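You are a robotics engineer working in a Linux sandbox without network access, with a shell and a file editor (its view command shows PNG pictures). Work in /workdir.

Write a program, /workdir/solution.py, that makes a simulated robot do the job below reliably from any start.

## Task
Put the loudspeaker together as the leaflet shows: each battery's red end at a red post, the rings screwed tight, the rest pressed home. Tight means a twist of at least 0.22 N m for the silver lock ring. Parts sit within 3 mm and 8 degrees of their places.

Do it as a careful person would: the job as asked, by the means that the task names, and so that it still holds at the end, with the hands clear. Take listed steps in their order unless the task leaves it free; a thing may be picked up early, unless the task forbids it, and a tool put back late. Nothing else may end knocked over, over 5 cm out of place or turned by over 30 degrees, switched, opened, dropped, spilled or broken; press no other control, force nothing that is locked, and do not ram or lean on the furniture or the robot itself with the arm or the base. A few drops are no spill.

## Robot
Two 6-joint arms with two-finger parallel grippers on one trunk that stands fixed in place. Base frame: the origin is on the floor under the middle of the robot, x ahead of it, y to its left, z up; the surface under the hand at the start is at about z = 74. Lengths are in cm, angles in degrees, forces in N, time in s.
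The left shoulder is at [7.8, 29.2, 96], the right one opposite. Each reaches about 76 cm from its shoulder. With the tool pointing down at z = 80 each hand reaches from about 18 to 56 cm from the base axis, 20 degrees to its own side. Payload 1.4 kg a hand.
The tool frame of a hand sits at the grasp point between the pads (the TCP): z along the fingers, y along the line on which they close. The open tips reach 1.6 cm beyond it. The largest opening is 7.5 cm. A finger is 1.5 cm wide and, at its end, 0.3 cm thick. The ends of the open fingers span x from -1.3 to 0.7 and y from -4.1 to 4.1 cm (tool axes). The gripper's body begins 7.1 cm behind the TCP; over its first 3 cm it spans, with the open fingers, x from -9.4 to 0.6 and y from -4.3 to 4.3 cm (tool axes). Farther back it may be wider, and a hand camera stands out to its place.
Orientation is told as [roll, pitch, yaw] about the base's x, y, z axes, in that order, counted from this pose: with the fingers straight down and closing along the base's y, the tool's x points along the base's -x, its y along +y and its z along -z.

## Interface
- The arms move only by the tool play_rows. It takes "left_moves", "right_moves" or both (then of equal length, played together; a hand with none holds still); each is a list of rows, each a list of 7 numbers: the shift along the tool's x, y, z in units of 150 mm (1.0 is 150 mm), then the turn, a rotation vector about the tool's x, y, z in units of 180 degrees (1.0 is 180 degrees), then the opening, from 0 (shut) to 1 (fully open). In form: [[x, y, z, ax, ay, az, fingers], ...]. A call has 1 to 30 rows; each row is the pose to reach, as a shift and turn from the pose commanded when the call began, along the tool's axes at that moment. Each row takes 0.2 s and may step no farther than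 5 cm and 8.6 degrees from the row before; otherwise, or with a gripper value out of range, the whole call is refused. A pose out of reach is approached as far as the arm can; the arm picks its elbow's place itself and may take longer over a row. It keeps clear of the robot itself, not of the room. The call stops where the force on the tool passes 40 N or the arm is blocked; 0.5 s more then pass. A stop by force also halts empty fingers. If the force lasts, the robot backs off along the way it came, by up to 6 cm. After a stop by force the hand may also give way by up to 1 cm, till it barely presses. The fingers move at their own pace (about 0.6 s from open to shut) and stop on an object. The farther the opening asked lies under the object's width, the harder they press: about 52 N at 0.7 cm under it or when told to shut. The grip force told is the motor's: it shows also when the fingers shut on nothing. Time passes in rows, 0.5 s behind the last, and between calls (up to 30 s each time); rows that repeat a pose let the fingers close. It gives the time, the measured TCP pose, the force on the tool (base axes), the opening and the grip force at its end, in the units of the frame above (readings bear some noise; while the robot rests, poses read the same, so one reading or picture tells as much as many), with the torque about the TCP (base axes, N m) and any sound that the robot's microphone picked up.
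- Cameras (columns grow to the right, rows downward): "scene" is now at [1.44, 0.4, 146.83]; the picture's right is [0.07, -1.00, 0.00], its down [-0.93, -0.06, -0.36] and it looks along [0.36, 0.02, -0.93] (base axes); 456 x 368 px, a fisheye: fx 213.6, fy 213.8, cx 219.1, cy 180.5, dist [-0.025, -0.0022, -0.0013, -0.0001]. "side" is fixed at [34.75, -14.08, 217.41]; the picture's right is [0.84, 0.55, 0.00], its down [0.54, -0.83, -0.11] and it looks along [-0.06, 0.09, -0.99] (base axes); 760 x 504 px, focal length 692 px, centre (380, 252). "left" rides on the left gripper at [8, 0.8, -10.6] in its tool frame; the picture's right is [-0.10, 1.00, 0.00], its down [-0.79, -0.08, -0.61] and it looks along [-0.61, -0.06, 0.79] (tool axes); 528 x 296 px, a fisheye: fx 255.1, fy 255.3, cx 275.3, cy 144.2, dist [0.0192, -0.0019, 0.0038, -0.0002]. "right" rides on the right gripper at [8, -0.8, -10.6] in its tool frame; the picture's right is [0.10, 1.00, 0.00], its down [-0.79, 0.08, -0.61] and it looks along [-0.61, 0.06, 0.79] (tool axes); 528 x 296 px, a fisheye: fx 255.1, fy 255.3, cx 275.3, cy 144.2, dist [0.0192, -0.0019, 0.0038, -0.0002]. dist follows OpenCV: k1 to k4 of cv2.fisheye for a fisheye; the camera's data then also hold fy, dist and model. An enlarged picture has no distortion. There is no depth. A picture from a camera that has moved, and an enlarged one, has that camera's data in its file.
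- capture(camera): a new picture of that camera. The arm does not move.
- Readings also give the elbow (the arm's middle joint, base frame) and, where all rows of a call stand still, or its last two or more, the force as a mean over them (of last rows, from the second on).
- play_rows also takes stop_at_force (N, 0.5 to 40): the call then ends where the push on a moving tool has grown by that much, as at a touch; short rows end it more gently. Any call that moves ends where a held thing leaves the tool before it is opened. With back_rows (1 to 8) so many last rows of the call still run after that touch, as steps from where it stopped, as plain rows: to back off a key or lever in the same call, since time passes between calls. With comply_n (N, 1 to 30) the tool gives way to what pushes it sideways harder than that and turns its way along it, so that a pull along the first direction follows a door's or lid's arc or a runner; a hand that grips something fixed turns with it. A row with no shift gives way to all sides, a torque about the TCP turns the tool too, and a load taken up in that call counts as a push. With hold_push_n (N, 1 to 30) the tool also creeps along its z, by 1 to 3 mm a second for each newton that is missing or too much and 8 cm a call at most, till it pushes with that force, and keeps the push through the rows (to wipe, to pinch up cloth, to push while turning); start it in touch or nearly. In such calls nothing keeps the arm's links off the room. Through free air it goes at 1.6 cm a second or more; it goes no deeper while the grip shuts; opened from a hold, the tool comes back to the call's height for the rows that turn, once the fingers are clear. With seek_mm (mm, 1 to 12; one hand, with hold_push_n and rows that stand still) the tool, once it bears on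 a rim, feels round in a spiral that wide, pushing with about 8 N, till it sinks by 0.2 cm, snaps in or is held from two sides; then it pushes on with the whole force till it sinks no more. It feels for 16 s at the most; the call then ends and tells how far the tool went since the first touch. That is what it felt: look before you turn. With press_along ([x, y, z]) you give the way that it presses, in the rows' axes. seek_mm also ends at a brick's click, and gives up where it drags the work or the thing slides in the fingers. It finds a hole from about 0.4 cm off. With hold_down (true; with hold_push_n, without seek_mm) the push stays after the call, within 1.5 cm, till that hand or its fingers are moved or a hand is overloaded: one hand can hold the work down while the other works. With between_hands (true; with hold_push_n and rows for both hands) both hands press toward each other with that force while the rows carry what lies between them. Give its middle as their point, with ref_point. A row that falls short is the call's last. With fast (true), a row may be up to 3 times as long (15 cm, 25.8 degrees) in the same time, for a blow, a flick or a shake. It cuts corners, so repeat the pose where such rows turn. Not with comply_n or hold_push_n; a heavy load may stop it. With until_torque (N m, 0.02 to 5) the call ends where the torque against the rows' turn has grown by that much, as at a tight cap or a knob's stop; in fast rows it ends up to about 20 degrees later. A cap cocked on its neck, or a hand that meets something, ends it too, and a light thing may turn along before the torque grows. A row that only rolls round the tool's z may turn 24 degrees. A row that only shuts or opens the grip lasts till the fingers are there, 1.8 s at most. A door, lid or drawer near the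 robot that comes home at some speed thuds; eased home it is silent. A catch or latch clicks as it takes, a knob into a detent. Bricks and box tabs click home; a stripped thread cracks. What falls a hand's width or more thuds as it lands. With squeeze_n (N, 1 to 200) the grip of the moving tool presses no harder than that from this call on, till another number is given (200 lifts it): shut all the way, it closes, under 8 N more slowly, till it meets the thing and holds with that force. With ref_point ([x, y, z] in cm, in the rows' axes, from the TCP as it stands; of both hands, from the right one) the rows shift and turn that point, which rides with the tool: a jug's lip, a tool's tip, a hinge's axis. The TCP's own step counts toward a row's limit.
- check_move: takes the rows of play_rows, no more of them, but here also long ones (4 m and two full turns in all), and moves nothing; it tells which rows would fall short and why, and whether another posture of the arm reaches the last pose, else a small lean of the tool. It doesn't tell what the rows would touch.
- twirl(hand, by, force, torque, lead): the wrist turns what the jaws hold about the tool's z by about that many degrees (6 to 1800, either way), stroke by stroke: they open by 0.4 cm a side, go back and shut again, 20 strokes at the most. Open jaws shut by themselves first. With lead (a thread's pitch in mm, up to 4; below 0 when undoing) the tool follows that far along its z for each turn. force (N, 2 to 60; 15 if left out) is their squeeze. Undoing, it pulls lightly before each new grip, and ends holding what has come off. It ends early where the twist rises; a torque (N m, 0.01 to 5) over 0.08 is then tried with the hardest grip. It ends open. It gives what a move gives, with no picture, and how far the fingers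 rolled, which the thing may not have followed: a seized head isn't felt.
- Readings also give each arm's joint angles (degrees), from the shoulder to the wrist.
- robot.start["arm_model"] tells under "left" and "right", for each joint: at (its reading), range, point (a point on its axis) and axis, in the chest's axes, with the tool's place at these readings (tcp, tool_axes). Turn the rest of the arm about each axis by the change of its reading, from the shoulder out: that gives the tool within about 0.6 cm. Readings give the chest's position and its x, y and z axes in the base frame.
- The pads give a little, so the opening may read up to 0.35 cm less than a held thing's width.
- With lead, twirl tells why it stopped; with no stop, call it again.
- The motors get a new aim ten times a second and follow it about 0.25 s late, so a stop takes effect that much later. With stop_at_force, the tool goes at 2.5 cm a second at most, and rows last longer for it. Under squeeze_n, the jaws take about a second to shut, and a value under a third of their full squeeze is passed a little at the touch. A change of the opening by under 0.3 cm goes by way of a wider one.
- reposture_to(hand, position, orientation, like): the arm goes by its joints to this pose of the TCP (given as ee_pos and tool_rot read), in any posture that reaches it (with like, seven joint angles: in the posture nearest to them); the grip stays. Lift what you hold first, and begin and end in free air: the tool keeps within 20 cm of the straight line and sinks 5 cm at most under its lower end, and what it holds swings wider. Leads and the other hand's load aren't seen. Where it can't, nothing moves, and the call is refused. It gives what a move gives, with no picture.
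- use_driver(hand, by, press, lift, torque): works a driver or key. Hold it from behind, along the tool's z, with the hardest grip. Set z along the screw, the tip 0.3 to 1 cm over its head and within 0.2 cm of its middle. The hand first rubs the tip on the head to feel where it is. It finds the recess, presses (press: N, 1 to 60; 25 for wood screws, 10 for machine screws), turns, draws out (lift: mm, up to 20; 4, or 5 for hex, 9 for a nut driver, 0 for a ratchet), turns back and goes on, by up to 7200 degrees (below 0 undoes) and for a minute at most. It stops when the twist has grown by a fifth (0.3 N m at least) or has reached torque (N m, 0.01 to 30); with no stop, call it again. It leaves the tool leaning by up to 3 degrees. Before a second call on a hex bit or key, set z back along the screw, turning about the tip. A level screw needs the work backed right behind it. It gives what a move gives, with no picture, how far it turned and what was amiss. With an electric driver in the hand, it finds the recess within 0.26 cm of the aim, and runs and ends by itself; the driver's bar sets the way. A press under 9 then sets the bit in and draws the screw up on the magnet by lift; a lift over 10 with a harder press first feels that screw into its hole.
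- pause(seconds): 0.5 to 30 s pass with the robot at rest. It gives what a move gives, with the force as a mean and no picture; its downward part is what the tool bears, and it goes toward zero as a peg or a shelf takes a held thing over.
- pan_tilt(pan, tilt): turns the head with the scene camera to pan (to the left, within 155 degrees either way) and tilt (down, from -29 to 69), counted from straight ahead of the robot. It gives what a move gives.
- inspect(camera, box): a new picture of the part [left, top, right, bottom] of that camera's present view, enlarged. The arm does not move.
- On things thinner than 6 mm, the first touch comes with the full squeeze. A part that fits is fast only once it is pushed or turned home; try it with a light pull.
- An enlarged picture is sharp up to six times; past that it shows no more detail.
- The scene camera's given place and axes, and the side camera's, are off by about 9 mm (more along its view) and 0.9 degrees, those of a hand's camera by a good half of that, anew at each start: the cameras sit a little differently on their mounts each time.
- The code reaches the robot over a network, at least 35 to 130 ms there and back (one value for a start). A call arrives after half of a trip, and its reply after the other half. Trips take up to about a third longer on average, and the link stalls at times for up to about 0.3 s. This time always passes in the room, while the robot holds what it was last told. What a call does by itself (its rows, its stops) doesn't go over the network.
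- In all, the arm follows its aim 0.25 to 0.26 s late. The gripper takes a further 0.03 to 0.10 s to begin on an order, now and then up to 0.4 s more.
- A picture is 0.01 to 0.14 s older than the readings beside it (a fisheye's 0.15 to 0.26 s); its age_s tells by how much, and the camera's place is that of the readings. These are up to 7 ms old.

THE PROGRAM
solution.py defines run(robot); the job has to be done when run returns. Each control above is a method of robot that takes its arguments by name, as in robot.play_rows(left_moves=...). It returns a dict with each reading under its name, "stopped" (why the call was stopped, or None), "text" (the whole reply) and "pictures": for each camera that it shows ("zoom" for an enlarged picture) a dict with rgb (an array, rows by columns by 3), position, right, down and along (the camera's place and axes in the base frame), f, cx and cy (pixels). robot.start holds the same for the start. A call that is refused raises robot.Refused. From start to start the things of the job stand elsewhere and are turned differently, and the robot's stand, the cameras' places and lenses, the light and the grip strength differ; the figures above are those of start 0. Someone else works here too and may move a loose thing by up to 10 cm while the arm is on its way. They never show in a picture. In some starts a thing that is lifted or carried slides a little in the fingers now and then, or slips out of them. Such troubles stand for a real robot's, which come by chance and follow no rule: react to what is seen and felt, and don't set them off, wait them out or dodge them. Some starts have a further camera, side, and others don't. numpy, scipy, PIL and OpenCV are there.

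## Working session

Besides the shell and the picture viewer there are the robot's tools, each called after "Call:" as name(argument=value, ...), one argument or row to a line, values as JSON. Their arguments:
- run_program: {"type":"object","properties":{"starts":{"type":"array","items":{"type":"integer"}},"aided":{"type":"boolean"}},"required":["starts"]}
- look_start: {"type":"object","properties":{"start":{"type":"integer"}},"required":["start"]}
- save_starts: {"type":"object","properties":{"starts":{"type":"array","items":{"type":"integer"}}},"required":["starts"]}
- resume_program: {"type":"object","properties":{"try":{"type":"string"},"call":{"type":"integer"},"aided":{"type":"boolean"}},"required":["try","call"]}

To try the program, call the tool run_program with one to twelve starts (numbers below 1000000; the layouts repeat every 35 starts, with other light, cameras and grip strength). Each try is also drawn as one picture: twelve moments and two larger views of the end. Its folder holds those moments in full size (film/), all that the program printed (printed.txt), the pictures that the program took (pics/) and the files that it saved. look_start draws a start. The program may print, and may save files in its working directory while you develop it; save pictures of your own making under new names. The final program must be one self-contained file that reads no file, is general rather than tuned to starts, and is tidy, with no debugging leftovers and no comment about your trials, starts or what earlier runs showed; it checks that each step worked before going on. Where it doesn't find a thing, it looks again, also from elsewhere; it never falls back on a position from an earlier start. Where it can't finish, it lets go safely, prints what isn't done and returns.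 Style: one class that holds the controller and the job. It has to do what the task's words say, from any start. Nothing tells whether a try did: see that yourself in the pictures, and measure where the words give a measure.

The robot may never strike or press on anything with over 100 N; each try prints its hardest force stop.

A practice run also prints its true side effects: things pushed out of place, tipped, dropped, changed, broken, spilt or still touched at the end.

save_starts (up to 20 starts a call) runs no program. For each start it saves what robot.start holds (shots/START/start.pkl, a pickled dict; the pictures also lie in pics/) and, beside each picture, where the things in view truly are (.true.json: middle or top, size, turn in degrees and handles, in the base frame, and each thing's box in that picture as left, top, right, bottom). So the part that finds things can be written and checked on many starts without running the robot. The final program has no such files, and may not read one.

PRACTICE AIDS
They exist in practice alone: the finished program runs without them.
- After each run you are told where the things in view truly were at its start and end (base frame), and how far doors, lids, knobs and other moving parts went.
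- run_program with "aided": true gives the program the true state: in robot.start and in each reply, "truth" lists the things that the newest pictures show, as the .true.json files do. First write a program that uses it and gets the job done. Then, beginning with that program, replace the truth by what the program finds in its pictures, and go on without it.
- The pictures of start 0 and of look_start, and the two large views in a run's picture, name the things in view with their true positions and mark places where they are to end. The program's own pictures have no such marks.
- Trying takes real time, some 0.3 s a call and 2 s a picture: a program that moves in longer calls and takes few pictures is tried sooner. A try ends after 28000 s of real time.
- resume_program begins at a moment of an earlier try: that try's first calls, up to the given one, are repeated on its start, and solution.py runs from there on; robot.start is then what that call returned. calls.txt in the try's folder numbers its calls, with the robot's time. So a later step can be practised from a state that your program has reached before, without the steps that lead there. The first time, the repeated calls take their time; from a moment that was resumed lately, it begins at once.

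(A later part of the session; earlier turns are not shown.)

```bash
cd /workdir; cat src/70_job.py src/55_survey.py
```

```text
    # ------------------------------------------------------------ the job

    def prepare(self):
        """Clears the view, finds the case and the parts, and calibrates the arms."""
        for arm in self.arms:
            self.park(arm)
        self.find_case()
        case, views = self.case.pose, self.bench_views()
        self.ground = ground_map(case, leaflet_foot(views, case))
        self.steps = [(kind, case @ seat) for kind, spec in PARTS.items() for seat in spec.seats]
        self.steps = [(kind, self.battery_seat(views[1], seat) if kind == 'battery' else seat) for kind, seat in self.steps]
        self.search_bench(views)
        self.remap()
        for arm in self.arms:
            self.calibrate(arm)

    def done(self, kind, seat):
        return any(thing.seated and thing.kind == kind and deviation(kind, thing.pose, seat)[0] < 1 for thing in self.things)

    def bring(self, kind, seat, whim):
        """Takes a loose part, by stopovers if need be, to its seat and lets it go there."""
        for _ in range(6):
            plan = self.pick(self.choose(kind, seat, whim))
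            if plan and plan.final:
                seat = self.insert(plan.arm, seat, plan.place)
                self.release(plan.arm)
                return plan.thing, plan.arm
            if plan:
                self.put_down(plan.arm, plan.place)
        raise Setback(f'the {kind} cannot be brought to its place')

    def secure(self, thing, seat, arm=None):
        """Presses or screws home a part that lies in its seat, and checks that it sits right."""
        kind, spec = thing.kind, PARTS[thing.kind]
        if kind != 'battery':
            seat = min(seat @ spec.spins, key=lambda spun: apart(spun, thing.pose)[1])
        aside, high, tilt = self.measure_seated(arm, thing, seat) if arm else deviation(kind, thing.pose, seat)
        if not thing.snapped and (aside > 0.6 or tilt > 20 or high > max(spec.entry, 0.5)):
            raise Setback(f'the {kind} is not in its place')
        if kind == 'ring':
            aside, high, tilt = self.measure_seated(self.screw_tight(thing, seat), thing, seat)
        for spot in list(spec.presses) * 2:
            if not thing.snapped:
                aside, high, tilt = self.measure_seated(self.press_home(thing, seat, spot), thing, seat)
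        if not thing.snapped and (aside > 0.28 or tilt > 6 or high > 0.25):
            raise Setback(f'the {kind} does not sit right')
        thing.pose, thing.seated = seat, True
        self.remap()

    def let_go(self, arm):
        """Frees a hand after a setback.  A part that is in its seat stays there; another is laid down."""
        thing = arm.held
        self.ease(arm)
        if thing and arm.width < max(thing.width - 0.9, 0.15):
            arm.held = thing = None
        if thing:
            pose = true_tool(arm) @ thing.grip
            offs = [deviation(kind, pose, seat) for kind, seat in self.steps if kind == thing.kind]
            if any(aside < 0.4 and high < PARTS[thing.kind].snug for aside, high, _ in offs):
                return self.release(arm)
        elif not arm.parked:
            self.set_jaws(arm, min(arm.width + 0.5, 7.5))
        if not arm.parked:
            self.withdraw(arm, 3.0)
        if thing:
            self.remap()
            stopovers = self.stopovers(thing.kind)
            _, costs, poses = self.stopover_ways(arm, thing.kind, stopovers, self.present_grasp(arm))
            if np.isfinite(costs.min()):
                return self.put_down(arm, poses[costs.argmin(), 0])
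            spot = apply(stopovers[0], shape_of(thing.kind).middle)
            self.put_down(arm, shift(spot - apply(pose, shape_of(thing.kind).middle)) @ pose)

    def clear_hands(self):
        """Empties and parks both arms, trying again if that is itself interrupted."""
        for arm in sorted(self.arms, key=lambda arm: arm.parked) * 3:
            try:
                if arm.held or not arm.parked:
                    self.let_go(arm)
                    self.park(arm)
            except Setback as setback:
                print(f'While clearing the {arm.name} hand: {setback}.')

    def fit_part(self, kind, seat):
        """One step of the leaflet.  After each setback it looks anew and tries again."""
        rests_in_seat = 0
        for attempt in range(10):
            try:
                if attempt or not self.loose(kind):
                    self.clear_hands()
                    self.survey(kind)
                near = [thing for thing in self.loose(kind) if nearly_seated(kind, thing.pose, seat)]
                rests_in_seat += bool(near)
                if near and rests_in_seat % 3:
                    return self.secure(near[0], seat)
                thing, arm = self.bring(kind, seat, 0.7 * min(attempt, 3))
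                return self.secure(thing, seat, arm)
            except Setback as setback:
                print(f'Setback: {setback}.')
        raise Setback(f'giving up on the {kind}')

    def inspect_speaker(self):
        """Checks with the head camera that all outer parts still sit in place.  Tells whether they do."""
        self.clear_hands()
        view, sound = self.head_view(self.case.pose[:3, 3], 14), True
        for thing in [thing for thing in self.things if thing.kind not in ('case', 'battery', 'board', 'woofer')]:
            edges_at = part_edges(thing.kind, thing.pose, [other for other in self.things if other is not thing])
            fit = fit_pose(view, edges_at, thing.pose, covariance(0.15, 2), 0.2, shape_of(thing.kind).middle)
            if fit.support < 0.35 and thing.kind not in ('baffle', 'ring'):
                self.things = [other for other in self.things if other is not thing]
                sound = False
        return sound

    def assemble(self):
        try:
            self.prepare()
            for _ in range(3):
                for kind, seat in self.steps:
                    if not self.done(kind, seat):
                        self.fit_part(kind, seat)
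                if self.inspect_speaker():
                    break
        except Setback as setback:
            print(f'Stopping: {setback}.')
        self.clear_hands()
        undone = [kind for kind, seat in self.steps if not self.done(kind, seat)] if self.steps else list(PARTS)
        print(f'Not done: {", ".join(undone)}.' if undone else 'The loudspeaker is assembled.')


def run(robot):
    Assembler(robot).assemble()

    # ------------------------------------------------------------ looking with the head

    def head_view(self, point, radius):
        """An enlarged picture round a point, with the robot's own platform masked."""
        head = self.head
        local = apply(inverse(head.correction @ view_of(head.lens).pose), point)
        box = zoom_box(head.lens, local, radius / length(local), 76)
        view = view_of(self.robot.inspect(camera='scene', box=box)['pictures']['zoom'])
        view.image *= head.gains
        view.pose = head.correction @ view.pose
        mask_convex(view, [PLATFORM], 6)
        return view

    def find_case(self):
        """Finds the case, and corrects the head camera so that the case stands level on the mat."""
        self.note(self.robot.pan_tilt(pan=0, tilt=60))
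        lens = self.robot.capture(camera='scene')['pictures']['scene']
        self.head = head = Record(lens=lens, correction=np.eye(4), gains=np.ones(3, np.float32))
        image, seen = plan_view([self.head_view((50, 0, MAT), 36)])
        dark = seen & (image.max(2) < 0.55 * np.median(image.max(2)[seen]))
        edges_at = edge_source([(shape_of('case'), np.eye(4))])
        for point in peaks(cv2.blur(dark.astype(np.float32), (int(22 / STEP), int(6 / STEP))), 3, 3):
            view, middle = self.head_view(point, 16), shift(point[0], point[1], MAT)
            guesses = [middle @ shift(0, 0, rise) @ turn(Z, yaw) for rise in (0, -2, 2) for yaw in range(-12, 13, 2)]
            spread = covariance((3, 3, 1.5), (0.9, 0.9, 6))
            fit = max((fit_pose(view, edges_at, guess, spread, 0.35, prior=middle) for guess in
                       search_pose(view, edges_at, guesses, (0, 0, 0), 13, 4, 0.15)[:4]), key=lambda fit: fit.merit)
            if fit.support > 0.65:
                pose = shift(*fit.pose[:2, 3], MAT) @ turn(Z, heading(fit.pose[:3, 0]))
                head.correction, head.gains = pose @ inverse(fit.pose), balance(view, fit.pose)
                self.case = new_thing('case', pose)
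                self.things = [self.case]
                return
        raise Setback('the case is not found')

    def bench_views(self):
        return [self.head_view(apply(self.case.pose, (-6, y, 0)), 21) for y in (-30, 0, 30)]

    def missing(self, kind):
        return len(PARTS[kind].seats) - sum(thing.kind == kind for thing in self.things)

    def search(self, views, kind, on_case=False, doubt=0.0):
        """Adds the loose parts of a kind that some views show, on the bench or on the case, to the known things."""
        shape, heights = shape_of(kind), self.resting_heights()
        views = [seen_from(view, view.pose) for view in views]
        screens = [thing for thing in self.things if on_case and thing.seated and thing.kind != kind]
        for view in views:
            mask_convex(view, [apply(thing.pose, shape_of(thing.kind).specks) for thing in self.things
                               if not any(thing is screen for screen in screens)], 2)
        if on_case:
            places = apply(self.case.pose, [(0, y, 3.5) for y in np.arange(-10.5, 11, 3.5)])
        else:
            ahead, aside, _ = np.moveaxis(apply(inverse(self.case.pose), PLAN_GRID), -1, 0)
            allowed = (self.ground[cells_of(PLAN_GRID)] < MAT + 4) & (ahead > TABLE_EDGE) & (np.abs(aside) < 48)
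            places = likely_places(views, kind, allowed)
        fits = []
        for rank, place in enumerate(places):
            view = max(views, key=lambda view: inset(view, place))
            if inset(view, place) > 0 and sum(fit.merit > 0.78 for fit in fits) < self.missing(kind):
                fit = recognise(view, kind, place, 2.8 if on_case else 1.0 + 0.4 * shape.radius, heights, screens)
                fit.merit -= 0.0 if on_case else 0.015 * max(0, rank - 1)
                twins = [other for other in fits if length(apply(inverse(other.pose) @ fit.pose, shape.middle) - shape.middle) < 2]
                fits = [other for other in fits if all(other is not twin for twin in twins)] + [max([fit, *twins], key=lambda fit: fit.merit)]

        def rating(fit):
            middle = apply(fit.pose, shape.middle)
            return fit.merit - 0.12 * sum(name == kind and length(point - middle) < 2 for name, point in self.doubted)

        for fit in sorted(fits, key=rating, reverse=True)[:self.missing(kind)]:
            if fit.merit > 0.5 + 0.08 * on_case and rating(fit) > 0.35:
                tilt = 1.5 if unevenness(kind, fit.pose, widened(heights, 1.0)) < 0.3 else 8
                self.things.append(new_thing(kind, fit.pose, covariance(doubt + 0.1 + 0.05 * tilt, (tilt, tilt, 4))))

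    def search_bench(self, views, doubt=0.0):
        for kind in CLEAREST_FIRST:
            if self.missing(kind):
                self.search(views, kind, doubt=doubt)

    def survey(self, wanted=None):
        """Looks anew at where all loose parts lie; for a wanted kind also on the case, and with the hands."""
        self.things = [thing for thing in self.things if thing.seated]
        views = self.bench_views()
        self.search_bench(views)
        if wanted and self.missing(wanted):
            self.search([self.head_view(self.case.pose[:3, 3], 15)], wanted, on_case=True)
        self.remap()
        if wanted and not self.loose(wanted):
            self.search_with_hands(wanted)

    def search_with_hands(self, kind):
        """Looks for a part from the arms' side, where the head may not see it."""
        for arm in self.arms:
            self.engage(arm)
            side = SIDES[arm.name]
            for ahead, aside in (-18, 30), (-18, 8), (0, 4), (2, 24):
                point = apply(self.case.pose, (ahead, aside * side, 0))
                bearing, tilt = heading(point - [6, 30 * side, 0]), np.interp(point[0], (25, 60), (25, 40))
                goal = shift(max(point[0] - 3, 30), point[1], MAT + 15) @ tool_attitude(bearing / 2, tilt)
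                self.travel(arm, self.raised(arm, goal, 0))
                view = self.hand_view(arm, point, 20)
                view.pose = true_tool(arm) @ arm.mount
                self.search([view], kind, on_case=ahead == 0, doubt=0.5)
                if self.loose(kind):
                    self.remap()
                    return

    def loose(self, kind):
        return [thing for thing in self.things if thing.kind == kind and not thing.seated]

    def battery_seat(self, view, seat):
        """A battery's seat, turned so that its red end points to the bay's red post."""
        middle = apply(seat, shape_of('battery').middle)
        red = colour_maps(view.image, False)[RED]
        post = box_corners((-0.4, 0.4), (-0.15, 0.15), (0.0, 0.5))
        ahead, behind = (sample(red, project(view, middle + way * 3.4 * seat[:3, 2] + filled(post, 0.1))[None]).mean()
                         for way in (1, -1))
        return seat if ahead >= behind else shift(middle) @ turn(Z, 180) @ shift(-middle) @ seat

    def resting_heights(self):
        """The heights of the bench and the assembly, without their narrow ridges."""
        heights = self.ground.copy()
        for thing in self.things:
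            if thing.seated:
                points = apply(thing.pose, shape_of(thing.kind).skin)
                np.maximum.at(heights, cells_of(points), points[:, 2])
        return -widened(-heights, 0.25)
```

```bash
cd /workdir; cat src/30_parts.py src/35_planning.py
```

```text
# ---------------------------------------------------------------- the kit

TABLE, MAT, TABLE_EDGE, LEAFLET = 74.0, 75.1, -28.5, 20.5
BAY, COLLAR, DECK = 6.62, 7.1, 3.6
PINS = [(2.47, 9.97), (2.47, -9.97)]
PEGS = [(1.71, 1.8), (0.61, -1.8)]
SHAFT, PORT, TWEETER_HOLES = (-1.4, 0), (1.4, 0), [(0, 2.75), (0, -2.75)]
# Boxes on both sides of the jig's middle line: range ahead, range aside, height over the mat.
FIXTURES = [((-21.45, 7.5), (0, 29.9), 0.0), ((-19.1, -18.6), (6.4, 10.6), 0.45), ((-17.0, -16.5), (6.4, 10.6), 0.45),
            ((-19.3, -16.3), (0, 1.8), 0.8), ((-1.3, 24), (31.9, 70), 5.6), ((1, 22), (35, 70), 9.0)]


def case_solids():
    solids = [block(DARK, (5.97, 24.52), 0, 0.38, corner=0.5), block(DARK, (5.97, 21), 0.38, 2.38, corner=0.5),
              block(AIR, (5.44, 20.47), 0.38, 2.38, corner=0.24)]
    for side, pin, peg in zip((1, -1), PINS, PEGS):
        bay = (0, side * BAY)
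        solids += [block(DARK, (3.53, 0.33), 0.38, 2.84, (0, side * 11.4)),
                   block(DARK, (2.52, 7.08), 0.38, 1.02, bay), block(AIR, (2.02, 6.58), 0.38, 1.02, bay),
                   block(DARK, (4.02, 0.54), 0.38, 0.78, (0, side * 1.8)), rod(LIGHT, 0.24, 0.78, 1.5, peg, 0.1),
                   rod(DARK, 0.5, 0.38, 2.38, pin), rod(DARK, 0.195, 2.38, 3.02, pin, 0.1)]
        for end in (1, -1):
            solids += [block(METAL, (1.2, 0.22), 1.02, 1.89, (0, side * BAY + end * 3.4)),
                       block(LIGHT, (0.586, 2.775), 0, 0.325, (end * 3.353, side * 11.458)),
                       block(LIGHT, (2.2, 0.586), 0, 0.325, (end * 1.96, side * 12.553))]
    return solids


def baffle_solids():
    solids = [lathe(TEAL, [(0.48, 0), (0.55, 0.07), (0.55, 1.13), (0.48, 1.2)], core=(2.45, 9.95))]
    for at in (0, COLLAR), (0, -COLLAR):
        solids += [rod(TEAL, 2.366, 1.2, 2.0, at, 0.07), lathe(AIR, [(2.12, 0), (2.12, 1.93), (2.19, 2.001)], at)]
    for radius, places in (0.8, TWEETER_HOLES + [PORT]), (0.324, [SHAFT]), (0.23, PINS):
        solids += [lathe(AIR, [(radius, 0), (radius, 1.13), (radius + 0.07, 1.201)], at) for at in places]
    return solids


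def board_solids():
    return [block(BLUE, (4.4, 5.0), 0, 0.16, corner=0.285), *(rod(AIR, 0.25, 0, 0.16, at) for at in PEGS),
            block(METAL, (1.38, 1.38), 0.16, 1.39, SHAFT), rod(METAL, 0.293, 1.39, 4.0, SHAFT, 0.08),
            rod(METAL, 0.32, 0.16, 0.91, (-0.5, 1.8)), rod(METAL, 0.32, 0.16, 0.91, (-1.4, 1.8)),
            block(DARK, (0.98, 0.98), 0.16, 0.23, (0.5, 0))]


SOLIDS = {
    'case': case_solids(),
    'battery': [rod(METAL, 0.767, 0.03, 0.15), rod(PURPLE, 0.9, 0.1, 4.85), rod(RED, 0.9, 4.85, 6.3),
                rod(METAL, 0.767, 6.25, 6.33), rod(METAL, 0.34, 6.3, 6.5)],
    'board': board_solids(),
    'baffle': baffle_solids(),
    'woofer': [lathe(METAL, [(1.17, 0), (1.25, 0.08), (1.25, 0.8)]),
               lathe(DARK, [(1.33, 0.8), (2.1, 1.65), (2.1, 1.97), (2.35, 1.971), (2.35, 2.53), (2.28, 2.6)]),
               rod(AIR, 1.97, 2.41, 2.6), rod(YELLOW, 1.59, 2.3, 2.41), rod(DARK, 0.5, 2.3, 2.45)],
    'ring': [rod(METAL, 2.8, 0, 1.9, bevel=0.07),
             lathe(AIR, [(2.53, 0), (2.53, 1.3), (2.14, 1.301), (2.14, 1.54), (2.41, 1.541), (2.41, 1.9)])],
    'grille': [lathe(DARK, [(2.27, 0), (2.35, 0.08), (2.35, 0.9), (2.25, 1.0)])],
    'tweeter': [lathe(DARK, [(0.7, 0), (0.8, 0.1), (0.8, 1.0)]), rod(ORANGE, 1.15, 1.0, 1.9, bevel=0.08),
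                paint(rod(METAL, 1.2, 1.8, 1.9)), rod(DARK, 0.743, 1.8, 1.9)],
    'tube': [lathe(LIGHT, [(0.72, 0), (0.8, 0.08), (0.8, 1.42), (1.0, 1.421), (1.0, 2.2)]),
             lathe(AIR, [(0.59, 0), (0.59, 2.04), (0.75, 2.201)]), paint(rod(DARK, 0.68, 0.1, 2.0))],
    'knob': [rod(YELLOW, 0.88, 0, 1.5, bevel=0.1), rod(AIR, 0.32, 0, 1.1)],
    'bumper': [block(ORANGE, (5.8, 1.6), 0, 3.2, corner=0.42), block(AIR, (3.7, 0.45), 0, 2.6)],
}


@lru_cache(None)
def shape_of(kind):
    return build_shape(SOLIDS[kind], 0.2 if kind in ('case', 'baffle') else 0.1)


def middle_of(thing):
    return apply(thing.pose, shape_of(thing.kind).middle)


def hold(width, centre, reach, closing=Y, bearings=(0,), cost=0.0):
    """Two opposite patches that the pads can pinch; `reach` is their half size, across and along."""
    frames = [shift(centre) @ turn(Z, bearing) @ swing(Y, closing) for bearing in bearings]
    return Record(width=width, frames=frames, reach=reach, cost=cost)


def part(marks, seats, entry, snug, holds, spins=36, rests=(0, 180), let_go=0.0, push=10.0, presses=(), twist=2.0):
    """What the job needs to know of a kind of part.

    `marks` are its telling colours, `rests` the tilts at which it can lie and `spins` its symmetry.
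    Heights over the seat: at `entry` it first meets the kit, under `snug` it is well in, and from
    `let_go` it may be released and pushed home at its `presses`.  It is set in with up to `push`
    newtons and must be lined up within `twist` degrees about the vertical.
    """
    return Record(marks=marks, seats=seats, entry=entry, snug=snug, holds=holds, rests=rests, let_go=let_go, push=push,
                  presses=presses, twist=twist, spins=np.array([turn(Z, 360 * k / spins) for k in range(spins)]))


def press(point, opening=0.0, closing=None):
    """A place where the two fingertips push a part home, and the line they must then lie on, if any."""
    return Record(point=np.array(point, float), opening=opening, closing=closing)


ALL_ROUND, BOTH_WAYS = range(0, 360, 15), (0, 180)
PARTS = {
    'battery': part([PURPLE, RED], [shift(0, y, 1.3) @ turn(X, 90) @ shift(0, 0, -3.25) for y in (BAY, -BAY)], 1.5, 0.8,
                    [hold(1.8, (0, 0, 3.25), (0, 1.2)), hold(6.5, (0, 0, 3.25), (0.5, 0.5), Z, BOTH_WAYS, 3)],
                    rests=(90,), let_go=0.8, push=5, presses=[press((0, 0.83, 3.25), 0.7, X)], twist=1.5),
    'board': part([BLUE], [shift(0, 0, 0.8)], 0.75, 0.25, [hold(0.59, (*SHAFT, 2.8), (0, 1.1), bearings=ALL_ROUND)],
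                  spins=1, rests=(0,), push=4, twist=1.0),
    'baffle': part([TEAL], [shift(0, 0, 2.4)], 2.4, 0.35,
                   [hold(4.73, (0, y, 1.6), (0, 0.33), bearings=ALL_ROUND) for y in (COLLAR, -COLLAR)],
                   spins=1, rests=(0,), push=5, presses=[press((0.8, y, 1.2)) for y in (4.1, -4.1)], twist=0.4),
    'woofer': part([DARK, YELLOW], [shift(0, y, 2.5) for y in (COLLAR, -COLLAR)], 1.0, 0.35,
                   [hold(4.7, (0, 0, 2.26), (0, 0.28)), hold(2.5, (0, 0, 0.42), (0, 0.35), cost=2)],
                   rests=(0, 59, 180), let_go=0.25, push=4),
    'ring': part([], [shift(0, y, 3.8) for y in (COLLAR, -COLLAR)], 1.3, 0.65, [hold(5.6, (0, 0, 0.95), (0, 0.85))],
                 rests=(0, 90, 180), push=4),
    'grille': part([DARK], [shift(0, y, 5.33) for y in (COLLAR, -COLLAR)], 0.4, 0.2, [hold(4.7, (0, 0, 0.5), (0, 0.4))],
                   rests=(0, 90), presses=[press((0, 0, 1.0), 2.0)]),
    'tweeter': part([ORANGE, DARK], [shift(*at, DECK - 1.0) for at in TWEETER_HOLES], 1.0, 0.55,
                    [hold(2.3, (0, 0, 1.42), (0, 0.4)), hold(1.9, (0, 0, 0.95), (0.5, 0.5), Z, BOTH_WAYS, 2)],
                    rests=(0, 70, 180), let_go=0.5, presses=[press((0, 0, 1.9), 1.5)]),
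    'tube': part([], [shift(*PORT, DECK - 1.42)], 1.42, 0.85,
                 [hold(2.0, (0, 0, 1.8), (0, 0.38)), hold(2.2, (0, 0, 1.1), (0.55, 0.55), Z, BOTH_WAYS, 2)],
                 rests=(0, 81, 180), let_go=0.8, presses=[press((0, 0, 2.2), 1.45)]),
    'knob': part([YELLOW], [shift(*SHAFT, 3.72)], 1.05, 0.55,
                 [hold(1.76, (0, 0, 0.72), (0, 0.65)), hold(1.5, (0, 0, 0.75), (0.5, 0.5), Z, BOTH_WAYS, 2)],
                 rests=(0, 90, 180), let_go=0.5, presses=[press((0, 0, 1.5), 0.3)]),
    'bumper': part([ORANGE], [shift(0, y, 0.4) for y in (11.4, -11.4)], 2.45, 1.55,
                   [hold(1.6, (0, 0, 1.6), (2.4, 1.5)), hold(5.8, (0, 0, 1.6), (0.4, 1.5), X, cost=0.5),
                    hold(3.2, (0, 0, 1.6), (2.4, 0.7), Z, BOTH_WAYS, 1)],
                   spins=2, rests=(0, 90, 180), let_go=1.5, presses=[press((0, 0, 3.2))], twist=1.0),
}


# ---------------------------------------------------------------- heights and clearance

CELL = 0.125
MAP_CORNER, MAP_SIZE = np.array([0.0, -70.0]), (760, 1120)
MARGINS = (0.04, 0.15, 0.3, 0.6, 1.2, 2.4)
CROWDING = (np.inf, 3.0, 1.0, 0.4, 0.15, 0.0)


def cells_of(points):
    cell = ((points[..., :2] - MAP_CORNER) / CELL).astype(np.int32)
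    return cell[..., 0].clip(0, MAP_SIZE[0] - 1), cell[..., 1].clip(0, MAP_SIZE[1] - 1)


def widened(heights, radius):
    size = 2 * int(round(radius / CELL)) + 1
    return cv2.dilate(heights, cv2.getStructuringElement(cv2.MORPH_ELLIPSE, (size, size)))


def relief(ground, things):
    """Height maps of the ground with the things on it, one for each margin of safety."""
    sure, loose = ground.copy(), np.zeros_like(ground)
    for thing in things:
        points = apply(thing.pose, shape_of(thing.kind).skin)
        np.maximum.at(sure if thing.seated else loose, cells_of(points), points[:, 2])
    heights = np.maximum(sure, widened(loose, 0.25))
    return np.array([widened(heights, margin) + np.float32(margin) for margin in MARGINS])


def gaps(heights, tools, points):
    """The least height of points, carried by each of a stack of tool poses, over a height map."""
    spots = np.einsum('nij,pj->npi', tools[:, :3, :3].astype(np.float32), points.astype(np.float32), optimize=True)
    spots += tools[:, None, :3, 3].astype(np.float32)
    return (spots[..., 2] - heights[cells_of(spots)]).min(1)


def crowding_cost(maps, tools, narrow, wide):
    """How close the hand comes to anything at each pose; infinite where it would touch."""
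    cost = np.zeros(len(tools))
    for points, spare in zip(gripper_points(round(narrow, 1), round(wide, 1)), (0, 2)):
        near = np.flatnonzero(np.isfinite(cost))
        for level in range(4 - spare // 2, -1, -1):
            near = near[gaps(maps[level + spare], tools[near], points) < 0] if len(near) else near
            cost[near] += CROWDING[level]
    return cost


def body_clearance(hand, tools):
    """How far a hand keeps from the robot's platform and from its own shoulder."""
    x, y, z = np.moveaxis(tools[..., :3, :3] @ HAND_CORNERS.T + tools[..., :3, 3:], -2, 0)
    platform = np.maximum(x - 16.8 + (y / 30) ** 2, z - 85.4)
    return np.minimum(np.minimum(platform, x - 5), np.hypot(x - 6, y - 30 * SIDES[hand]) - 5.8).min(-1)


def posture_cost(arm, tools):
    """How awkward each of a stack of tool poses is for an arm; infinite where it is out of reach."""
    true = solve_joints(arm.name, shift(-arm.errors[BASE]) @ tools)
    read = true - joint_errors(arm, true)
    room = np.minimum(read - JOINT_LOW, JOINT_HIGH - read)
    room[:, 2] = np.minimum(room[:, 2], true[:, 2] - JOINT_LOW[2])
    cost = np.sum((1 - room / [12, 12, 35, 12, 12, 25]).clip(0) ** 2 * [2, 2, 4, 2, 2, 2], -1)
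    lean = np.degrees(np.arcsin(-tools[:, 2, 0].clip(-1, 1)))
    cost += ((lean - 12) / 22) ** 2 + (tools[:, 2, 1] / 0.3) ** 2
    cost[(room.min(-1) < 2) | (tools[:, 2, 2] > -0.5)] = np.inf
    near = np.flatnonzero(np.isfinite(cost) & (tools[:, 0, 3] < 42))
    clearance = np.minimum(body_clearance(arm.name, forward(arm.name, read[near])),
                           body_clearance(arm.name, tools[near]) + 2)
    cost[near] += np.where(clearance < 1.5, np.inf, (1 - clearance / 5).clip(0) * 4)
    return cost


def way_out(tools):
    """The direction in which the jaws leave a thing: as nearly upward as their faces allow."""
    closing = tools[..., :3, 1]
    return unit(Z - closing * closing[..., 2:])


def stance_cost(arm, maps, tools, width, spare):
    """The cost of working at each tool pose with the jaws `spare` wider than a thing."""
    above = tools.copy()
    above[:, :3, 3] += 2.5 * way_out(tools)
    cost = np.maximum(posture_cost(arm, tools), posture_cost(arm, above))
    able = np.flatnonzero(np.isfinite(cost))
    cost[able] += crowding_cost(maps, tools[able], width, min(width + spare, 7.5))
    return cost


# ---------------------------------------------------------------- grasps

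FINGERTIP = np.array([0.45, 0, 1.6])
PRESS_ATTITUDES = np.array([tool_attitude(yaw, tilt, roll) for yaw in range(-120, 121, 10)
                            for tilt in range(0, 56, 5) for roll in (0, -8, 8, -16, 16, -24, 24)])


@lru_cache(None)
def grasps_of(kind):
    """Ways to hold a part: tool poses in its frame, with their widths and costs."""
    specks = shape_of(kind).specks
    tools, widths, costs = [], [], []
    for pinch in PARTS[kind].holds:
        across, along = pinch.reach
        patch = np.array([(x, 0, z) for x in np.linspace(-across, across, 15 if across else 1)
                          for z in np.linspace(-along, along, 15)])
        for swung in range(-180, 180, 6 if len(pinch.frames) < 3 else 9):
            attitude = turn(Y, swung) @ TOOL_DOWN
            for tool, cost in pinches(attitude, patch, pinch.reach):
                for frame in pinch.frames:
                    local = apply(inverse(frame @ tool), specks)
                    beside = np.abs(local[:, 1]) - pinch.width / 2
                    if not np.any((beside > 0.08) & (beside < 2) & (depth_in_finger(local) > -0.15)):
                        tools.append(frame @ tool)
                        widths.append(pinch.width)
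                        costs.append(1.5 * (cost + pinch.cost))
    return Record(tools=np.array(tools), widths=np.array(widths), costs=np.array(costs))


def pinches(attitude, patch, reach):
    """Places of the tool, at one attitude, at which the pads cover enough of a patch."""
    found = {}
    for down in (Z, -Z, X, -X):
        ahead = -down @ attitude[:3, 2]
        if ahead < 0.55:
            continue
        aside = np.cross(Y, down)
        tip = attitude[:3, :3] @ [0.05 - 0.45 * down @ attitude[:3, 0], 0, 1.6]
        half, broad = np.abs(down)[[0, 2]] @ reach, np.abs(aside)[[0, 2]] @ reach
        for offset in (0,) if broad < 1 else (0, broad - 0.6, 0.6 - broad):
            for depth in (0.3, 0.45, 0.6, 0.8, 1.1, 1.5):
                tool = shift(down * (half - depth) + aside * offset - tip) @ attitude
                local = apply(inverse(tool), patch)
                inside = depth_in_finger(local) * (local[:, 0] > -1.0)
                if inside.max() > 0.15 and depth < 2 * half + 0.85:
                    span = length(np.ptp(local[inside > 0.05], axis=0))
                    cost = 0.12 / inside.max() ** 2 * 0.5 + 0.5 / (span + 0.1) + 0.2 * abs(offset)
                    found[depth, offset, tuple(down)] = tool, cost
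    return found.values()


# ---------------------------------------------------------------- seating

HANDY_SPOTS = [(33, 0), (44, 0), (34, 20), (34, -20), (46, 20), (46, -20)]
DETOUR = 12.0
NUDGES = [(0, 0), (0, 0), (0.1, 0), (-0.1, 0), (0, 0.1), (0, -0.1)]
TIGHT = 0.3


def wiggles(force):
    """Rows of sideways force and of twist that work a caught part into its seat."""
    steps = np.arange(16)
    sways = np.c_[np.cos(steps * np.pi / 4), np.sin(steps * np.pi / 4), 0.08 * np.sin(steps * np.pi / 4)]
    return [*(force * sways * np.minimum((steps + 2) / 8, 1)[:, None]), (0, 0, 0), (0, 0, 0)]


def deviation(kind, pose, seat):
    """How far a part is beside its seat and over it, and by how many degrees it is turned."""
    middle = shape_of(kind).middle
    off = apply(pose, middle) - apply(seat, middle)
    spins = PARTS[kind].spins
    degrees = angle(pose[:3, 2], seat[:3, 2]) if len(spins) > 2 else min(apart(pose, spun)[1] for spun in seat @ spins)
    return length(off[:2]), off[2], degrees


def nearly_seated(kind, pose, seat):
    aside, high, degrees = deviation(kind, pose, seat)
    return aside < 0.6 and high < max(PARTS[kind].entry, 0.5) and degrees < 15
```

```bash
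cd /workdir; cat src/28_arm.py src/25_gripper.py; cat dev/debug.py; cat dev/cfg.py; cat dev/sum.sh dev/brief.sh dev/sub.py mk.sh
```

```text
# ---------------------------------------------------------------- the arms

SIDES = {'left': 1, 'right': -1}
TOOL_DOWN = np.diag([-1.0, 1, -1, 1])
WRIST = np.array([-4.4, 0, -16.63])
LINKS = [((6, 0, 96), Z), ((2, 0, 0), Y), ((0, 0, 26.4), Y), ((24.5, 0, 6), Y), ((0, 0, -7.4), X), ((0, 0, 0), Z)]
JOINT_LOW = np.array([-100, -80, -68, -176, -86, -116])
JOINT_HIGH = np.array([100, 110, 80, -4, 86, 116])


def joint_frames(hand, joints):
    """The frame behind each joint, and last the tool's, for one set of angles or a stack of them."""
    pose, frames = shift(0, 30 * SIDES[hand], 0), []
    for (link, axis), joint in zip(LINKS, np.radians(joints).T):
        cross = np.zeros((4, 4))
        cross[:3, :3] = np.cross(np.eye(3), axis)
        pose = pose @ (shift(link) + np.multiply.outer(np.sin(joint), cross)
                       + np.multiply.outer(1 - np.cos(joint), cross @ cross))
        frames.append(pose)
    return frames + [pose @ TOOL_DOWN @ shift(-WRIST)]


def forward(hand, joints):
    return joint_frames(hand, joints)[-1]


def solve_joints(hand, tools):
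    """Joint angles for a tool pose or a stack of them; the elbow reads too straight where out of reach."""
    wrist = tools[..., :3, 3] + tools[..., :3, :3] @ WRIST - [6, 30 * SIDES[hand], 96]
    pan = np.arctan2(wrist[..., 1], wrist[..., 0])
    axes, cos, sin = tools[..., :3, :3] * [-1, 1, -1], np.cos(pan)[..., None], np.sin(pan)[..., None]
    out, across = cos * axes[..., 0, :] + sin * axes[..., 1, :], cos * axes[..., 1, :] - sin * axes[..., 0, :]
    pitch = np.arctan2(out[..., 2], axes[..., 2, 2])
    roll, spin = -np.arcsin(across[..., 2].clip(-1, 1)), np.arctan2(across[..., 0], across[..., 1])
    x = np.hypot(wrist[..., 0], wrist[..., 1]) - 2 + 7.4 * np.sin(pitch)
    z = wrist[..., 2] + 7.4 * np.cos(pitch)
    upper, fore = 26.4, np.hypot(24.5, 6)
    bend = np.arccos(((x * x + z * z - upper ** 2 - fore ** 2) / (2 * upper * fore)).clip(-1, 1))
    shoulder = np.arctan2(x, z) - np.arctan2(fore * np.sin(bend), upper + fore * np.cos(bend))
    elbow = bend - np.arctan2(24.5, 6)
    return np.degrees(np.stack([pan, shoulder, elbow, pitch - shoulder - elbow, roll, spin], -1))


def read_joints(reply, hand):
    """The joint angles of a reply, refined by the tool's place, which is told more finely."""
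    told, side = reply[hand + '_joint angles'], SIDES[hand]
    joints = np.array([-side * told[0], told[1], told[3] - 90, told[4] - 90, side * (told[5] - 90), side * told[6]])
    point = forward(hand, joints)[:3, 3]
    effects = np.radians(jacobian(hand, joints, point)[:3])
    return joints + effects.T @ np.linalg.solve(effects @ effects.T + 0.01 * np.eye(3), reply[hand + '_ee_pos'] - point)


def tool_attitude(yaw, tilt, roll=0.0):
    """The tool facing `yaw`, its fingers swung forward by `tilt` from straight down."""
    return turn(Z, yaw) @ turn(Y, -tilt) @ turn(X, roll) @ TOOL_DOWN


# What is unknown about an arm: joint offsets, sag under its weight, the place of its base, and a
# remainder (shift and turn of the tool) that holds only near the present posture.
OFFSET, SAG, BASE, REMAINDER = slice(0, 6), slice(6, 12), slice(12, 15), slice(15, 21)
ERROR_SPREAD = np.r_[1.5, 1.5, 2, 3, 3, 3, 0, 0.5, 0.5, 1, 1, 0.5, 1.2, 1.2, 0.4, [0.16] * 3, [0.008] * 3]
STIFFNESS = np.radians([80, 80, 80, 10, 10, 10])
GIVE = 0.03  # cm a newton that a pushing tool reads lower than it is
LEARNING = np.array([0.4, 0.3, 0.3, 0.7, 0.7, 0.7])
RUN_UP = np.array([0.3, 0.85, 0.6, 0.65, 0.65, 0.65])


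def burden(joints):
    """The weight that each joint bears, in rough shares."""
    shoulder, elbow, pitch = np.radians(np.cumsum(joints[..., 1:4], -1)).T
    roll, spin = np.radians(joints[..., 4:]).T
    return np.array([0 * spin, np.sin(shoulder), np.cos(elbow), -np.sin(pitch), -np.sin(roll) * np.cos(pitch),
                     np.sin(pitch) * np.sin(spin)]).T


def friction(joints):
    """How far each joint trails its command."""
    return np.array([0.28, 0.6, 0.5, 0.55, 0.5, 0.5]) + np.array([0, 1.0, 0.25, 0, 0, 0]) * np.abs(burden(joints))


def joint_errors(arm, joints):
    return arm.errors[OFFSET] + arm.errors[SAG] * burden(joints)


def true_joints(arm):
    return arm.joints + joint_errors(arm, arm.joints)


def true_tool(arm):
    tool = shift(arm.errors[BASE]) @ forward(arm.name, true_joints(arm))
    return motion_about(tool[:3, 3], arm.errors[REMAINDER]) @ tool


def true_joints_for(arm, tool):
    return solve_joints(arm.name, shift(-arm.errors[BASE]) @ motion_about(tool[:3, 3], -arm.errors[REMAINDER]) @ tool)


def read_joints_for(arm, tool):
    true = true_joints_for(arm, tool)
    return true - joint_errors(arm, true - joint_errors(arm, true - arm.errors[OFFSET]))


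def swung_up(arm, tool, height):
    """The pose from which the shoulder alone lowers the tool by `height` to `tool`."""
    motion = jacobian(arm.name, true_joints_for(arm, tool), tool[:3, 3] - arm.errors[BASE])[:, 1]
    return motion_about(tool[:3, 3], motion * height / motion[2]) @ tool


def jacobian(hand, joints, point):
    """Shift of a point on the tool (cm) and the tool's turn for each radian of each joint."""
    frames = joint_frames(hand, joints)
    axes = [frame[:3, :3] @ axis for frame, (_, axis) in zip(frames, LINKS)]
    return np.array([np.r_[np.cross(axis, point - frame[:3, 3]), axis] for frame, axis in zip(frames, axes)]).T


def joint_effects(arm, point):
    return np.radians(jacobian(arm.name, true_joints(arm), point - arm.errors[BASE]))


def error_effects(arm, point):
    """How each of an arm's errors shifts and turns the hand about a point."""
    per_degree = joint_effects(arm, point)
    remainder = np.eye(6)
    remainder[:3, 3:] = np.cross(np.eye(3), point - true_tool(arm)[:3, 3]).T
    return np.hstack([per_degree, per_degree * burden(arm.joints), np.eye(6, 3), remainder])


def fewest_joints(effects, miss):
    """Joint steps that remove most of a miss (in tolerances), leaving coarse or needless joints alone."""
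    scatter = np.array([0.07, 0.2, 0.35, 0.06, 0.06, 0.08])
    best = np.inf, None
    for choice in range(1, 64):
        used = (choice >> np.arange(6)) % 2 == 1
        step = np.zeros(6)
        step[used] = np.linalg.solve(effects[:, used].T @ effects[:, used] + 0.15 * np.eye(used.sum()),
                                     effects[:, used].T @ miss)
        cost = length(miss - effects @ step) ** 2 + length(effects * scatter * used) ** 2 * 0.5
        best = min(best, (cost + 0.15 * step @ step + 0.03 * used.sum(), step), key=lambda item: item[0])
    return best[1]


# ---------------------------------------------------------------- the gripper's shape

FINGER_OUTLINE = np.array([(0.65, 2.03, -4.21), (0.64, 0.755, -1.14), (0.62, 0.283, 1.55), (0.62, 0.13, 1.62),
                           (0.54, 0.01, 1.616), (-0.47, 0.006, 1.593), (-1.745, 0.007, 0.18), (-4.4, 0.185, -2.75)])
FINGER_SECTIONS = [(1.62, -0.47, 0.63, 0.3), (-1.14, -2.95, 0.65, 0.76), (-5.6, -7.0, 0.7, 2.65)]


def finger_edges(opening):
    """Edge samples of the fingers' outline as the hand's camera sees it."""
    points, tangents = [], []
    for side in (1, -1):
        corners = (FINGER_OUTLINE + [0, opening / 2, 0]) * [1, side, 1]
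        for a, b in zip(corners, corners[1:]):
            count = int(length(b - a) / 0.12) + 2
            points.append(a + (np.arange(count)[:, None] + 0.5) / count * (b - a))
            tangents.append(np.tile(unit(b - a), (count, 1)))
    points = np.vstack(points)
    return points, np.vstack(tangents), np.full(len(points), 0.12), np.zeros((len(points), 3), np.float32)


def box_corners(xs, ys, zs):
    return np.array([(x, y, z) for x in xs for y in ys for z in zs], float)


def gripper_pieces(opening):
    """Convex pieces, as corners in the tool frame: two tips, two finger roots and the slide."""
    pieces = []
    for sections in zip(FINGER_SECTIONS, FINGER_SECTIONS[1:]):
        for side in (1, -1):
            pieces.append(np.vstack([box_corners((back, front), side * (opening / 2 + np.array([0, thick])), [z])
                                     for z, back, front, thick in sections]))
    half = max(4.6, opening / 2 + 2.8)
    return pieces + [box_corners((-9.4, 0.9), (-half, half), (-5.5, -9.5))]


def mask_convex(view, pieces, margin):
    """Marks what convex pieces cover, and `margin` pixels round them, as unusable."""
    for corners in pieces:
        hull = cv2.convexHull(project(view, corners).clip(-9000, 9000).astype(np.int32))
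        cv2.fillConvexPoly(view.usable, hull, 0)
        cv2.polylines(view.usable, [hull], True, 0, 2 * margin + 1)


CAMERA_BOX = box_corners((6.6, 9.4), (-2.1, 2.1), (-9.2, -12.2))
HAND_CORNERS = np.vstack([CAMERA_BOX, gripper_pieces(7.5)[-1], box_corners((-8, -0.5), (-3.5, 3.5), [-21]),
                          box_corners([0], (-4, 4), [1.6])])


def filled(corners, gap):
    """Points on the sides of a box with eight corners, about `gap` apart."""
    grid = corners.reshape(2, 2, 2, 3)
    counts = [int(np.linalg.norm(np.diff(grid, axis=k), axis=-1).max() / gap) + 2 for k in range(3)]
    blends = [np.c_[np.linspace(1, 0, n), np.linspace(0, 1, n)] for n in counts]
    points = np.einsum('ai,bj,ck,ijkd->abcd', *blends, grid)
    side = np.ones(counts, bool)
    side[1:-1, 1:-1, 1:-1] = False
    return points[side]


@lru_cache(None)
def gripper_points(narrow, wide):
    """Points on the fingertips and on the rest of the hand while the jaws move between two openings."""
    tips, rest = [], [filled(gripper_pieces(wide)[-1], 2.0), filled(CAMERA_BOX, 1.5),
                      filled(box_corners((-8, -0.5), (-3.5, 3.5), (-10, -21)), 3.6),
                      np.linspace((1, 0, -11), (6.5, 0, -11), 5)]
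    for side in (1, -1):
        for z in np.arange(1.62, -5.6, -0.3):
            back, front, thick = (np.interp(-z, *np.array(FINGER_SECTIONS).T[[0, k]] * [[-1], [1]]) for k in (1, 2, 3))
            xs = np.linspace(back, front, 4 if z > 1.5 else 3)
            if z > -1.2:
                tips += [(x, side * (wide / 2 + thick), z) for x in xs]
                tips += [(x, side * narrow / 2, z) for x in (xs if z > 1.5 else (back, front))]
            elif round(z / 0.3) % 2:
                rest.append([(x, side * y, z) for x in xs for y in (narrow / 2, wide / 2 + thick)])
    return np.array(tips), np.vstack(rest)


def depth_in_finger(points):
    """How far points lie inside the outline of a finger's face."""
    x, z = points[..., 0], points[..., 2]
    return np.minimum(np.minimum(0.63 - x, 1.6 - z), 0.744 * (x + 0.47) + 0.668 * (1.6 - z))


# ======== development only
import time, pickle, os, traceback, zlib, base64
np.set_printoptions(precision=2, suppress=True, linewidth=250)
DBG = Record(n=0, truth=[], t=0, t0=time.time(), calls=0, cpu=time.process_time(), job=None, last={}, keep=False)
LOGF, JLOG = open('log.txt', 'w'), open('joints.txt', 'w')
_print = print
def say(*a):
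    s = ' '.join(map(str, a))
    while '  ' in s: s = s.replace('  ', ' ')
    _print(f'[{DBG.calls} {DBG.t:.0f}s]', s.replace('[ ', '[').replace(' ]', ']'), file=LOGF, flush=True)
def print(*a): say('PRINT', *a)
def deg(six): return np.r_[six[:3], np.degrees(six[3:])]
def attitude(T): return f'lean {np.degrees(np.arcsin(-T[2, 0])):.0f} roll {np.degrees(np.arcsin(T[2, 1])):.0f} yaw {wrap(heading(T[:3, 1]) - 90):.0f}'
class Spy:
    def __init__(s, robot):
        s.r = robot; s.Refused = robot.Refused; s.start = dict(robot.start)
        if 'left_ee_pos' not in s.start: s.start.update(s.pause(seconds=.5))
    def __getattr__(s, name):
        def call(**k):
            try: r = getattr(s.r, name)(**k)
            except s.Refused as e:
                DBG.calls += 1; say('  !! refused', name, str(e)[:200]); raise
            DBG.calls += 1; DBG.t = r.get('t', DBG.t)
            if 'left_ee_pos' in r: DBG.last = r
            if r.get('truth'): DBG.truth = r['truth']
            for line in r['text'].split('\n'):
                if any(w in line for w in ('heard', 'out of reach', 'stopped')): say('  !!', line[:160])
            return r
        return call
def overlay(view, edges_at, pose, tag):
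    im = (255 * (view.image[..., ::-1].clip(0, 255) / 255) ** .7).astype(np.uint8).copy()
    im[view.usable < .5] //= 2
    e = moved_edges(edges_at, pose, view.pose[:3, 3]); keep, px, n, w = project_edges(view, e)
    for u in px[::2]: cv2.circle(im, (int(u[0] * 16), int(u[1] * 16)), 8, (0, 0, 255), -1, cv2.LINE_AA, 4)
    cv2.putText(im, tag, (3, 14), 0, .5, (0, 255, 255)); return im
_fit = fit_pose; FITS = [[]]
def fit_pose(view, edges_at, *a, **k):
    r = _fit(view, edges_at, *a, **k)
    if len(FITS) > 1: FITS[-1].append((r, view, edges_at))
    return r
def watch(name, text, before=lambda *a, **k: None, picture=False):
    old = getattr(Assembler, name)
    def new(self, *a, **k):
        FITS.append([]); b = before(self, *a, **k); line = ''; out = None
        try:
            out = old(self, *a, **k)
            try: line = text(self, b, out, *a, **k)
            except Exception: line = 'LOGERR ' + traceback.format_exc()[-300:]
            return out
        except Setback as e: line = 'X'; raise
        finally:
            fits = FITS.pop()
            if picture and fits:
                r, view, edges_at = max(fits, key=lambda f: f[0].merit); DBG.n += 1
                line = f'#{DBG.n} sup {r.support:.2f} m {r.merit:.2f}/{len(fits)} ' + line
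                cv2.imwrite(f'f{DBG.n:03d}.jpg', overlay(view, edges_at, r.pose, f'{DBG.n} c{DBG.calls} {name} {r.support:.2f}'))
            if line: say(name, line)
    setattr(Assembler, name, new)
def world():
    c = DBG.job.case.pose
    return shift(round((c[0, 3] - 2.2) / 5) * 5 + 2.2, round((c[1, 3] - .2) / 5) * 5 + .2, MAT) @ inverse(c)
def truth_of(kind, near):
    c = [t for t in DBG.truth if kind in t['name']]; near = apply(world(), near)
    return min(c, key=lambda t: length(np.array(t['centre']) - near)) if c else None
def true_off(kind, near, point=None):
    t = truth_of(kind, near)
    return f"T {np.array(t['centre']) - apply(world(), near if point is None else point)} tilt {t['tilt']} yaw {t['yaw']}" if t else 'T-'
def rel(p): return apply(inverse(DBG.job.case.pose), p).round(1)
def fread(arm): return np.array(DBG.last.get(arm.name + '_ft_force')).round(0)
watch('calibrate_mount', lambda s, b, o, arm, op: f'{arm.name} {arm.mount[:3, 3]}', picture=True)
watch('calibrate', lambda s, b, o, arm: f'{arm.name} {arm.errors[:15]} gains {arm.gains}')
watch('fix_on_kit', lambda s, b, o, arm, *a: f'{arm.name} {"" if o else "FAILED"} jump {deg(motion_between((0, 0, 1.5), b, true_tool(arm)))}', lambda s, arm, *a: true_tool(arm), True)
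watch('fix_in_hand', lambda s, b, o, arm: f'{arm.held.kind} w {arm.width} change {deg(motion_between(shape_of(arm.held.kind).middle, b, arm.held.grip))}', lambda s, arm: arm.held.grip, True)
watch('fix_on_thing', lambda s, b, o, arm, t, **k: f'{t.kind} change {deg(motion_between(shape_of(t.kind).middle, b, inverse(true_tool(arm)) @ t.pose))} tilt {angle(t.pose[:3, 2], Z):.0f} {true_off(t.kind, middle_of(t))}',
      lambda s, arm, t, **k: inverse(true_tool(arm)) @ t.pose, True)
def _obs(s, b, o, arm, seat):
    t = arm.held; m = shape_of(t.kind).middle; pose = true_tool(arm) @ t.grip
    return f'OFF {deg(motion_between(m, seat, pose))} ' + true_off(t.kind, apply(pose, m), apply(seat, m))
watch('observe', _obs, picture=True)
watch('settle', lambda s, b, o, arm, goal, *a, **k: f'{o} err {deg(motion_between(a[3] if len(a) > 3 else (0, 0, 1.5), goal, true_tool(arm)))}')
watch('bear', lambda s, b, o, arm, goal, point, force, *a: f'{force:.0f}N {"SWAY" * (len(a) > 1)} h {o:.2f} off {motion_between(point, goal, true_tool(arm))[:2]} F {fread(arm)}')
def _plan(p): return f'{p.arm.name} cost {p.cost:.1f} w {p.width} {"final" if p.final else "STOPOVER"} from {rel(middle_of(p.thing))} tilt {angle(p.thing.pose[:3, 2], Z):.0f} pick {attitude(p.thing.pose @ p.spin @ p.grasp)} place {attitude(p.place @ p.grasp)}'
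watch('choose', lambda s, b, o, *a: _plan(o) + f' cpu {time.process_time() - b:.0f}', lambda *a: time.process_time())
watch('pick', lambda s, b, o, plan: 'None' if o is None else _plan(o))
watch('measure_seated', lambda s, b, o, arm, t, seat: f'{t.kind} {np.array(o)} snapped {t.snapped} {true_off(t.kind, apply(seat, shape_of(t.kind).middle))}', picture=True)
watch('put_down', lambda s, b, o, *a: 'done')
watch('press_plan', lambda s, b, o, *a: f'{o.arm.name} {o.cost:.1f} {attitude(o.tool)}')
watch('screw_plan', lambda s, b, o, *a: f'{o.arm.name} {o.cost:.1f} n {len(o.tools)} {attitude(o.tools[0])} .. {attitude(o.tools[-1])}' if np.isfinite(o.cost) else 'inf')
def _ring(s, b, o, arm, tools, squeeze):
    c = apply(tools[0], FINGERTIP)
    return f'squeeze {squeeze:.1f} twist {o:.2f} ' + true_off('ring', c, s.case.pose[:3, 3] + [0, 0, 4.75])
watch('turn_ring', _ring)
def _found(s, b, o, *a):
    out = []
    for t in s.things:
        if not t.seated:
            u = truth_of(t.kind, middle_of(t)); d = length(np.array(u['centre']) - apply(world(), middle_of(t))) if u else 99
            if d > .5 or (t.kind != 'battery' and abs(u['tilt'] - angle(t.pose[:3, 2], Z)) > 8): out.append(f'WRONG {t.kind} {rel(middle_of(t))} d {d:.1f} tilt {angle(t.pose[:3, 2], Z):.0f}/{u and u["tilt"]}')
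    return f'missing {[k for k in PARTS if s.missing(k)]} ' + ' | '.join(out) * bool(DBG.truth)
watch('search_bench', _found)
watch('find_case', lambda s, b, o: f'{s.case.pose[:3, 3]} yaw {heading(s.case.pose[:3, 0]):.1f} gains {s.head.gains}', picture=True)
watch('inspect_speaker', lambda s, b, o: f'{o}')
_aim = Assembler.aim
def aim(self, arm, aims, *a, **k):
    b = arm.joints.copy()
    try: return _aim(self, arm, aims, *a, **k)
    finally: _print(DBG.calls, arm.name[0], traceback.extract_stack(limit=2)[0].name, len(aims), 'from', b, 'first', np.array(aims[0]) - b, 'aim', np.array(aims[-1]) - b, 'got', arm.joints - b, 'F', fread(arm), file=JLOG, flush=True)
Assembler.aim = aim
def dump(job, name):
    state = {k: v for k, v in vars(job).items() if k not in ('robot', 'maps')}
    open(name, 'wb').write(zlib.compress(pickle.dumps((DBG.calls, DBG.n, state))))
_fit_part = Assembler.fit_part
def fit_part(self, kind, seat):
    i = [k for k, (_, s) in enumerate(self.steps) if s is seat][0]
    dump(self, f'state{i}.pkl'); say(f'===== STEP {i} {kind} real {time.time() - DBG.t0:.0f} cpu {time.process_time() - DBG.cpu:.0f}')
    if i >= CFG.get('stop', 99): raise SystemExit
    return _fit_part(self, kind, seat)
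Assembler.fit_part = fit_part
CFG = {}
def run(robot):
    spy = Spy(robot)
    try:
        if 'state' in CFG:
            job = Assembler.__new__(Assembler); DBG.calls, DBG.n, state = pickle.loads(zlib.decompress(base64.b64decode(CFG['state'])))
            vars(job).update(state); job.robot = spy; job.remap(); job.prepare = lambda: None; job.note(spy.start)
        else: job = Assembler(spy)
        DBG.job = job
        CFG.get('main', Assembler.assemble)(job)
    except SystemExit: pass
    except Exception: say('CRASH', traceback.format_exc()); _print('CRASH')
    say(f'END real {time.time() - DBG.t0:.0f} cpu {time.process_time() - DBG.cpu:.0f}')
CFG.update(stop=99)
#!/bin/sh
# sum.sh RUNPREFIX : one block per start with steps and setbacks
for d in /workdir/runs/$1_*; do echo "## $(basename $d) $(grep -c STEP $d/log.txt) steps $(tail -1 $d/log.txt)"; grep -h "PRINT\|CRASH\|Error\|LOGERR\|WRONG\|missing \['\|refused\|stopped\|pop\|crack\|thud\|STOPOVER" $d/log.txt | grep -v "^\[[0-9]* [0-9]*s\] pick" | sed 's/ [0-9]*s\]/]/; s/PRINT Setback://' | cut -c1-${W:-110} | head -${N:-8}; done
#!/bin/sh
# brief.sh RUN [from] [to] : condensed log ; X=regex to leave out
f=/workdir/runs/$1/log.txt
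awk -v a=${2:-0} -v b=${3:-99999} '/^\[[0-9]/{n=substr($1,2)+0} n>=a && n<=b' $f | grep -v "${X:-fix_on_kit\|calibrate}" | sed 's/ [0-9]*s\]/]/; s/\([ []-*\)0\./\1./g; s/\(settle [0-9]*\) err \[\([^ ]* [^ ]* [^ ]*\).*/\1 \2/' | cut -c1-${W:-150}
def sub(f,a,b,n=1):
    f='/workdir/'+f; s=open(f).read(); assert a in s,(f,a); open(f,'w').write(s.replace(a,b,n))
def between(f,a,b,new):
    f='/workdir/'+f; s=open(f).read(); i=s.index(a); j=s.index(b,i) if b else len(s); open(f,'w').write(s[:i]+new+s[j:])
#!/bin/sh
# mk.sh [dev files...] : builds solution.py from src plus dev files
cd /workdir && cat src/*.py "$@" > solution.py && python3 -m py_compile solution.py
```

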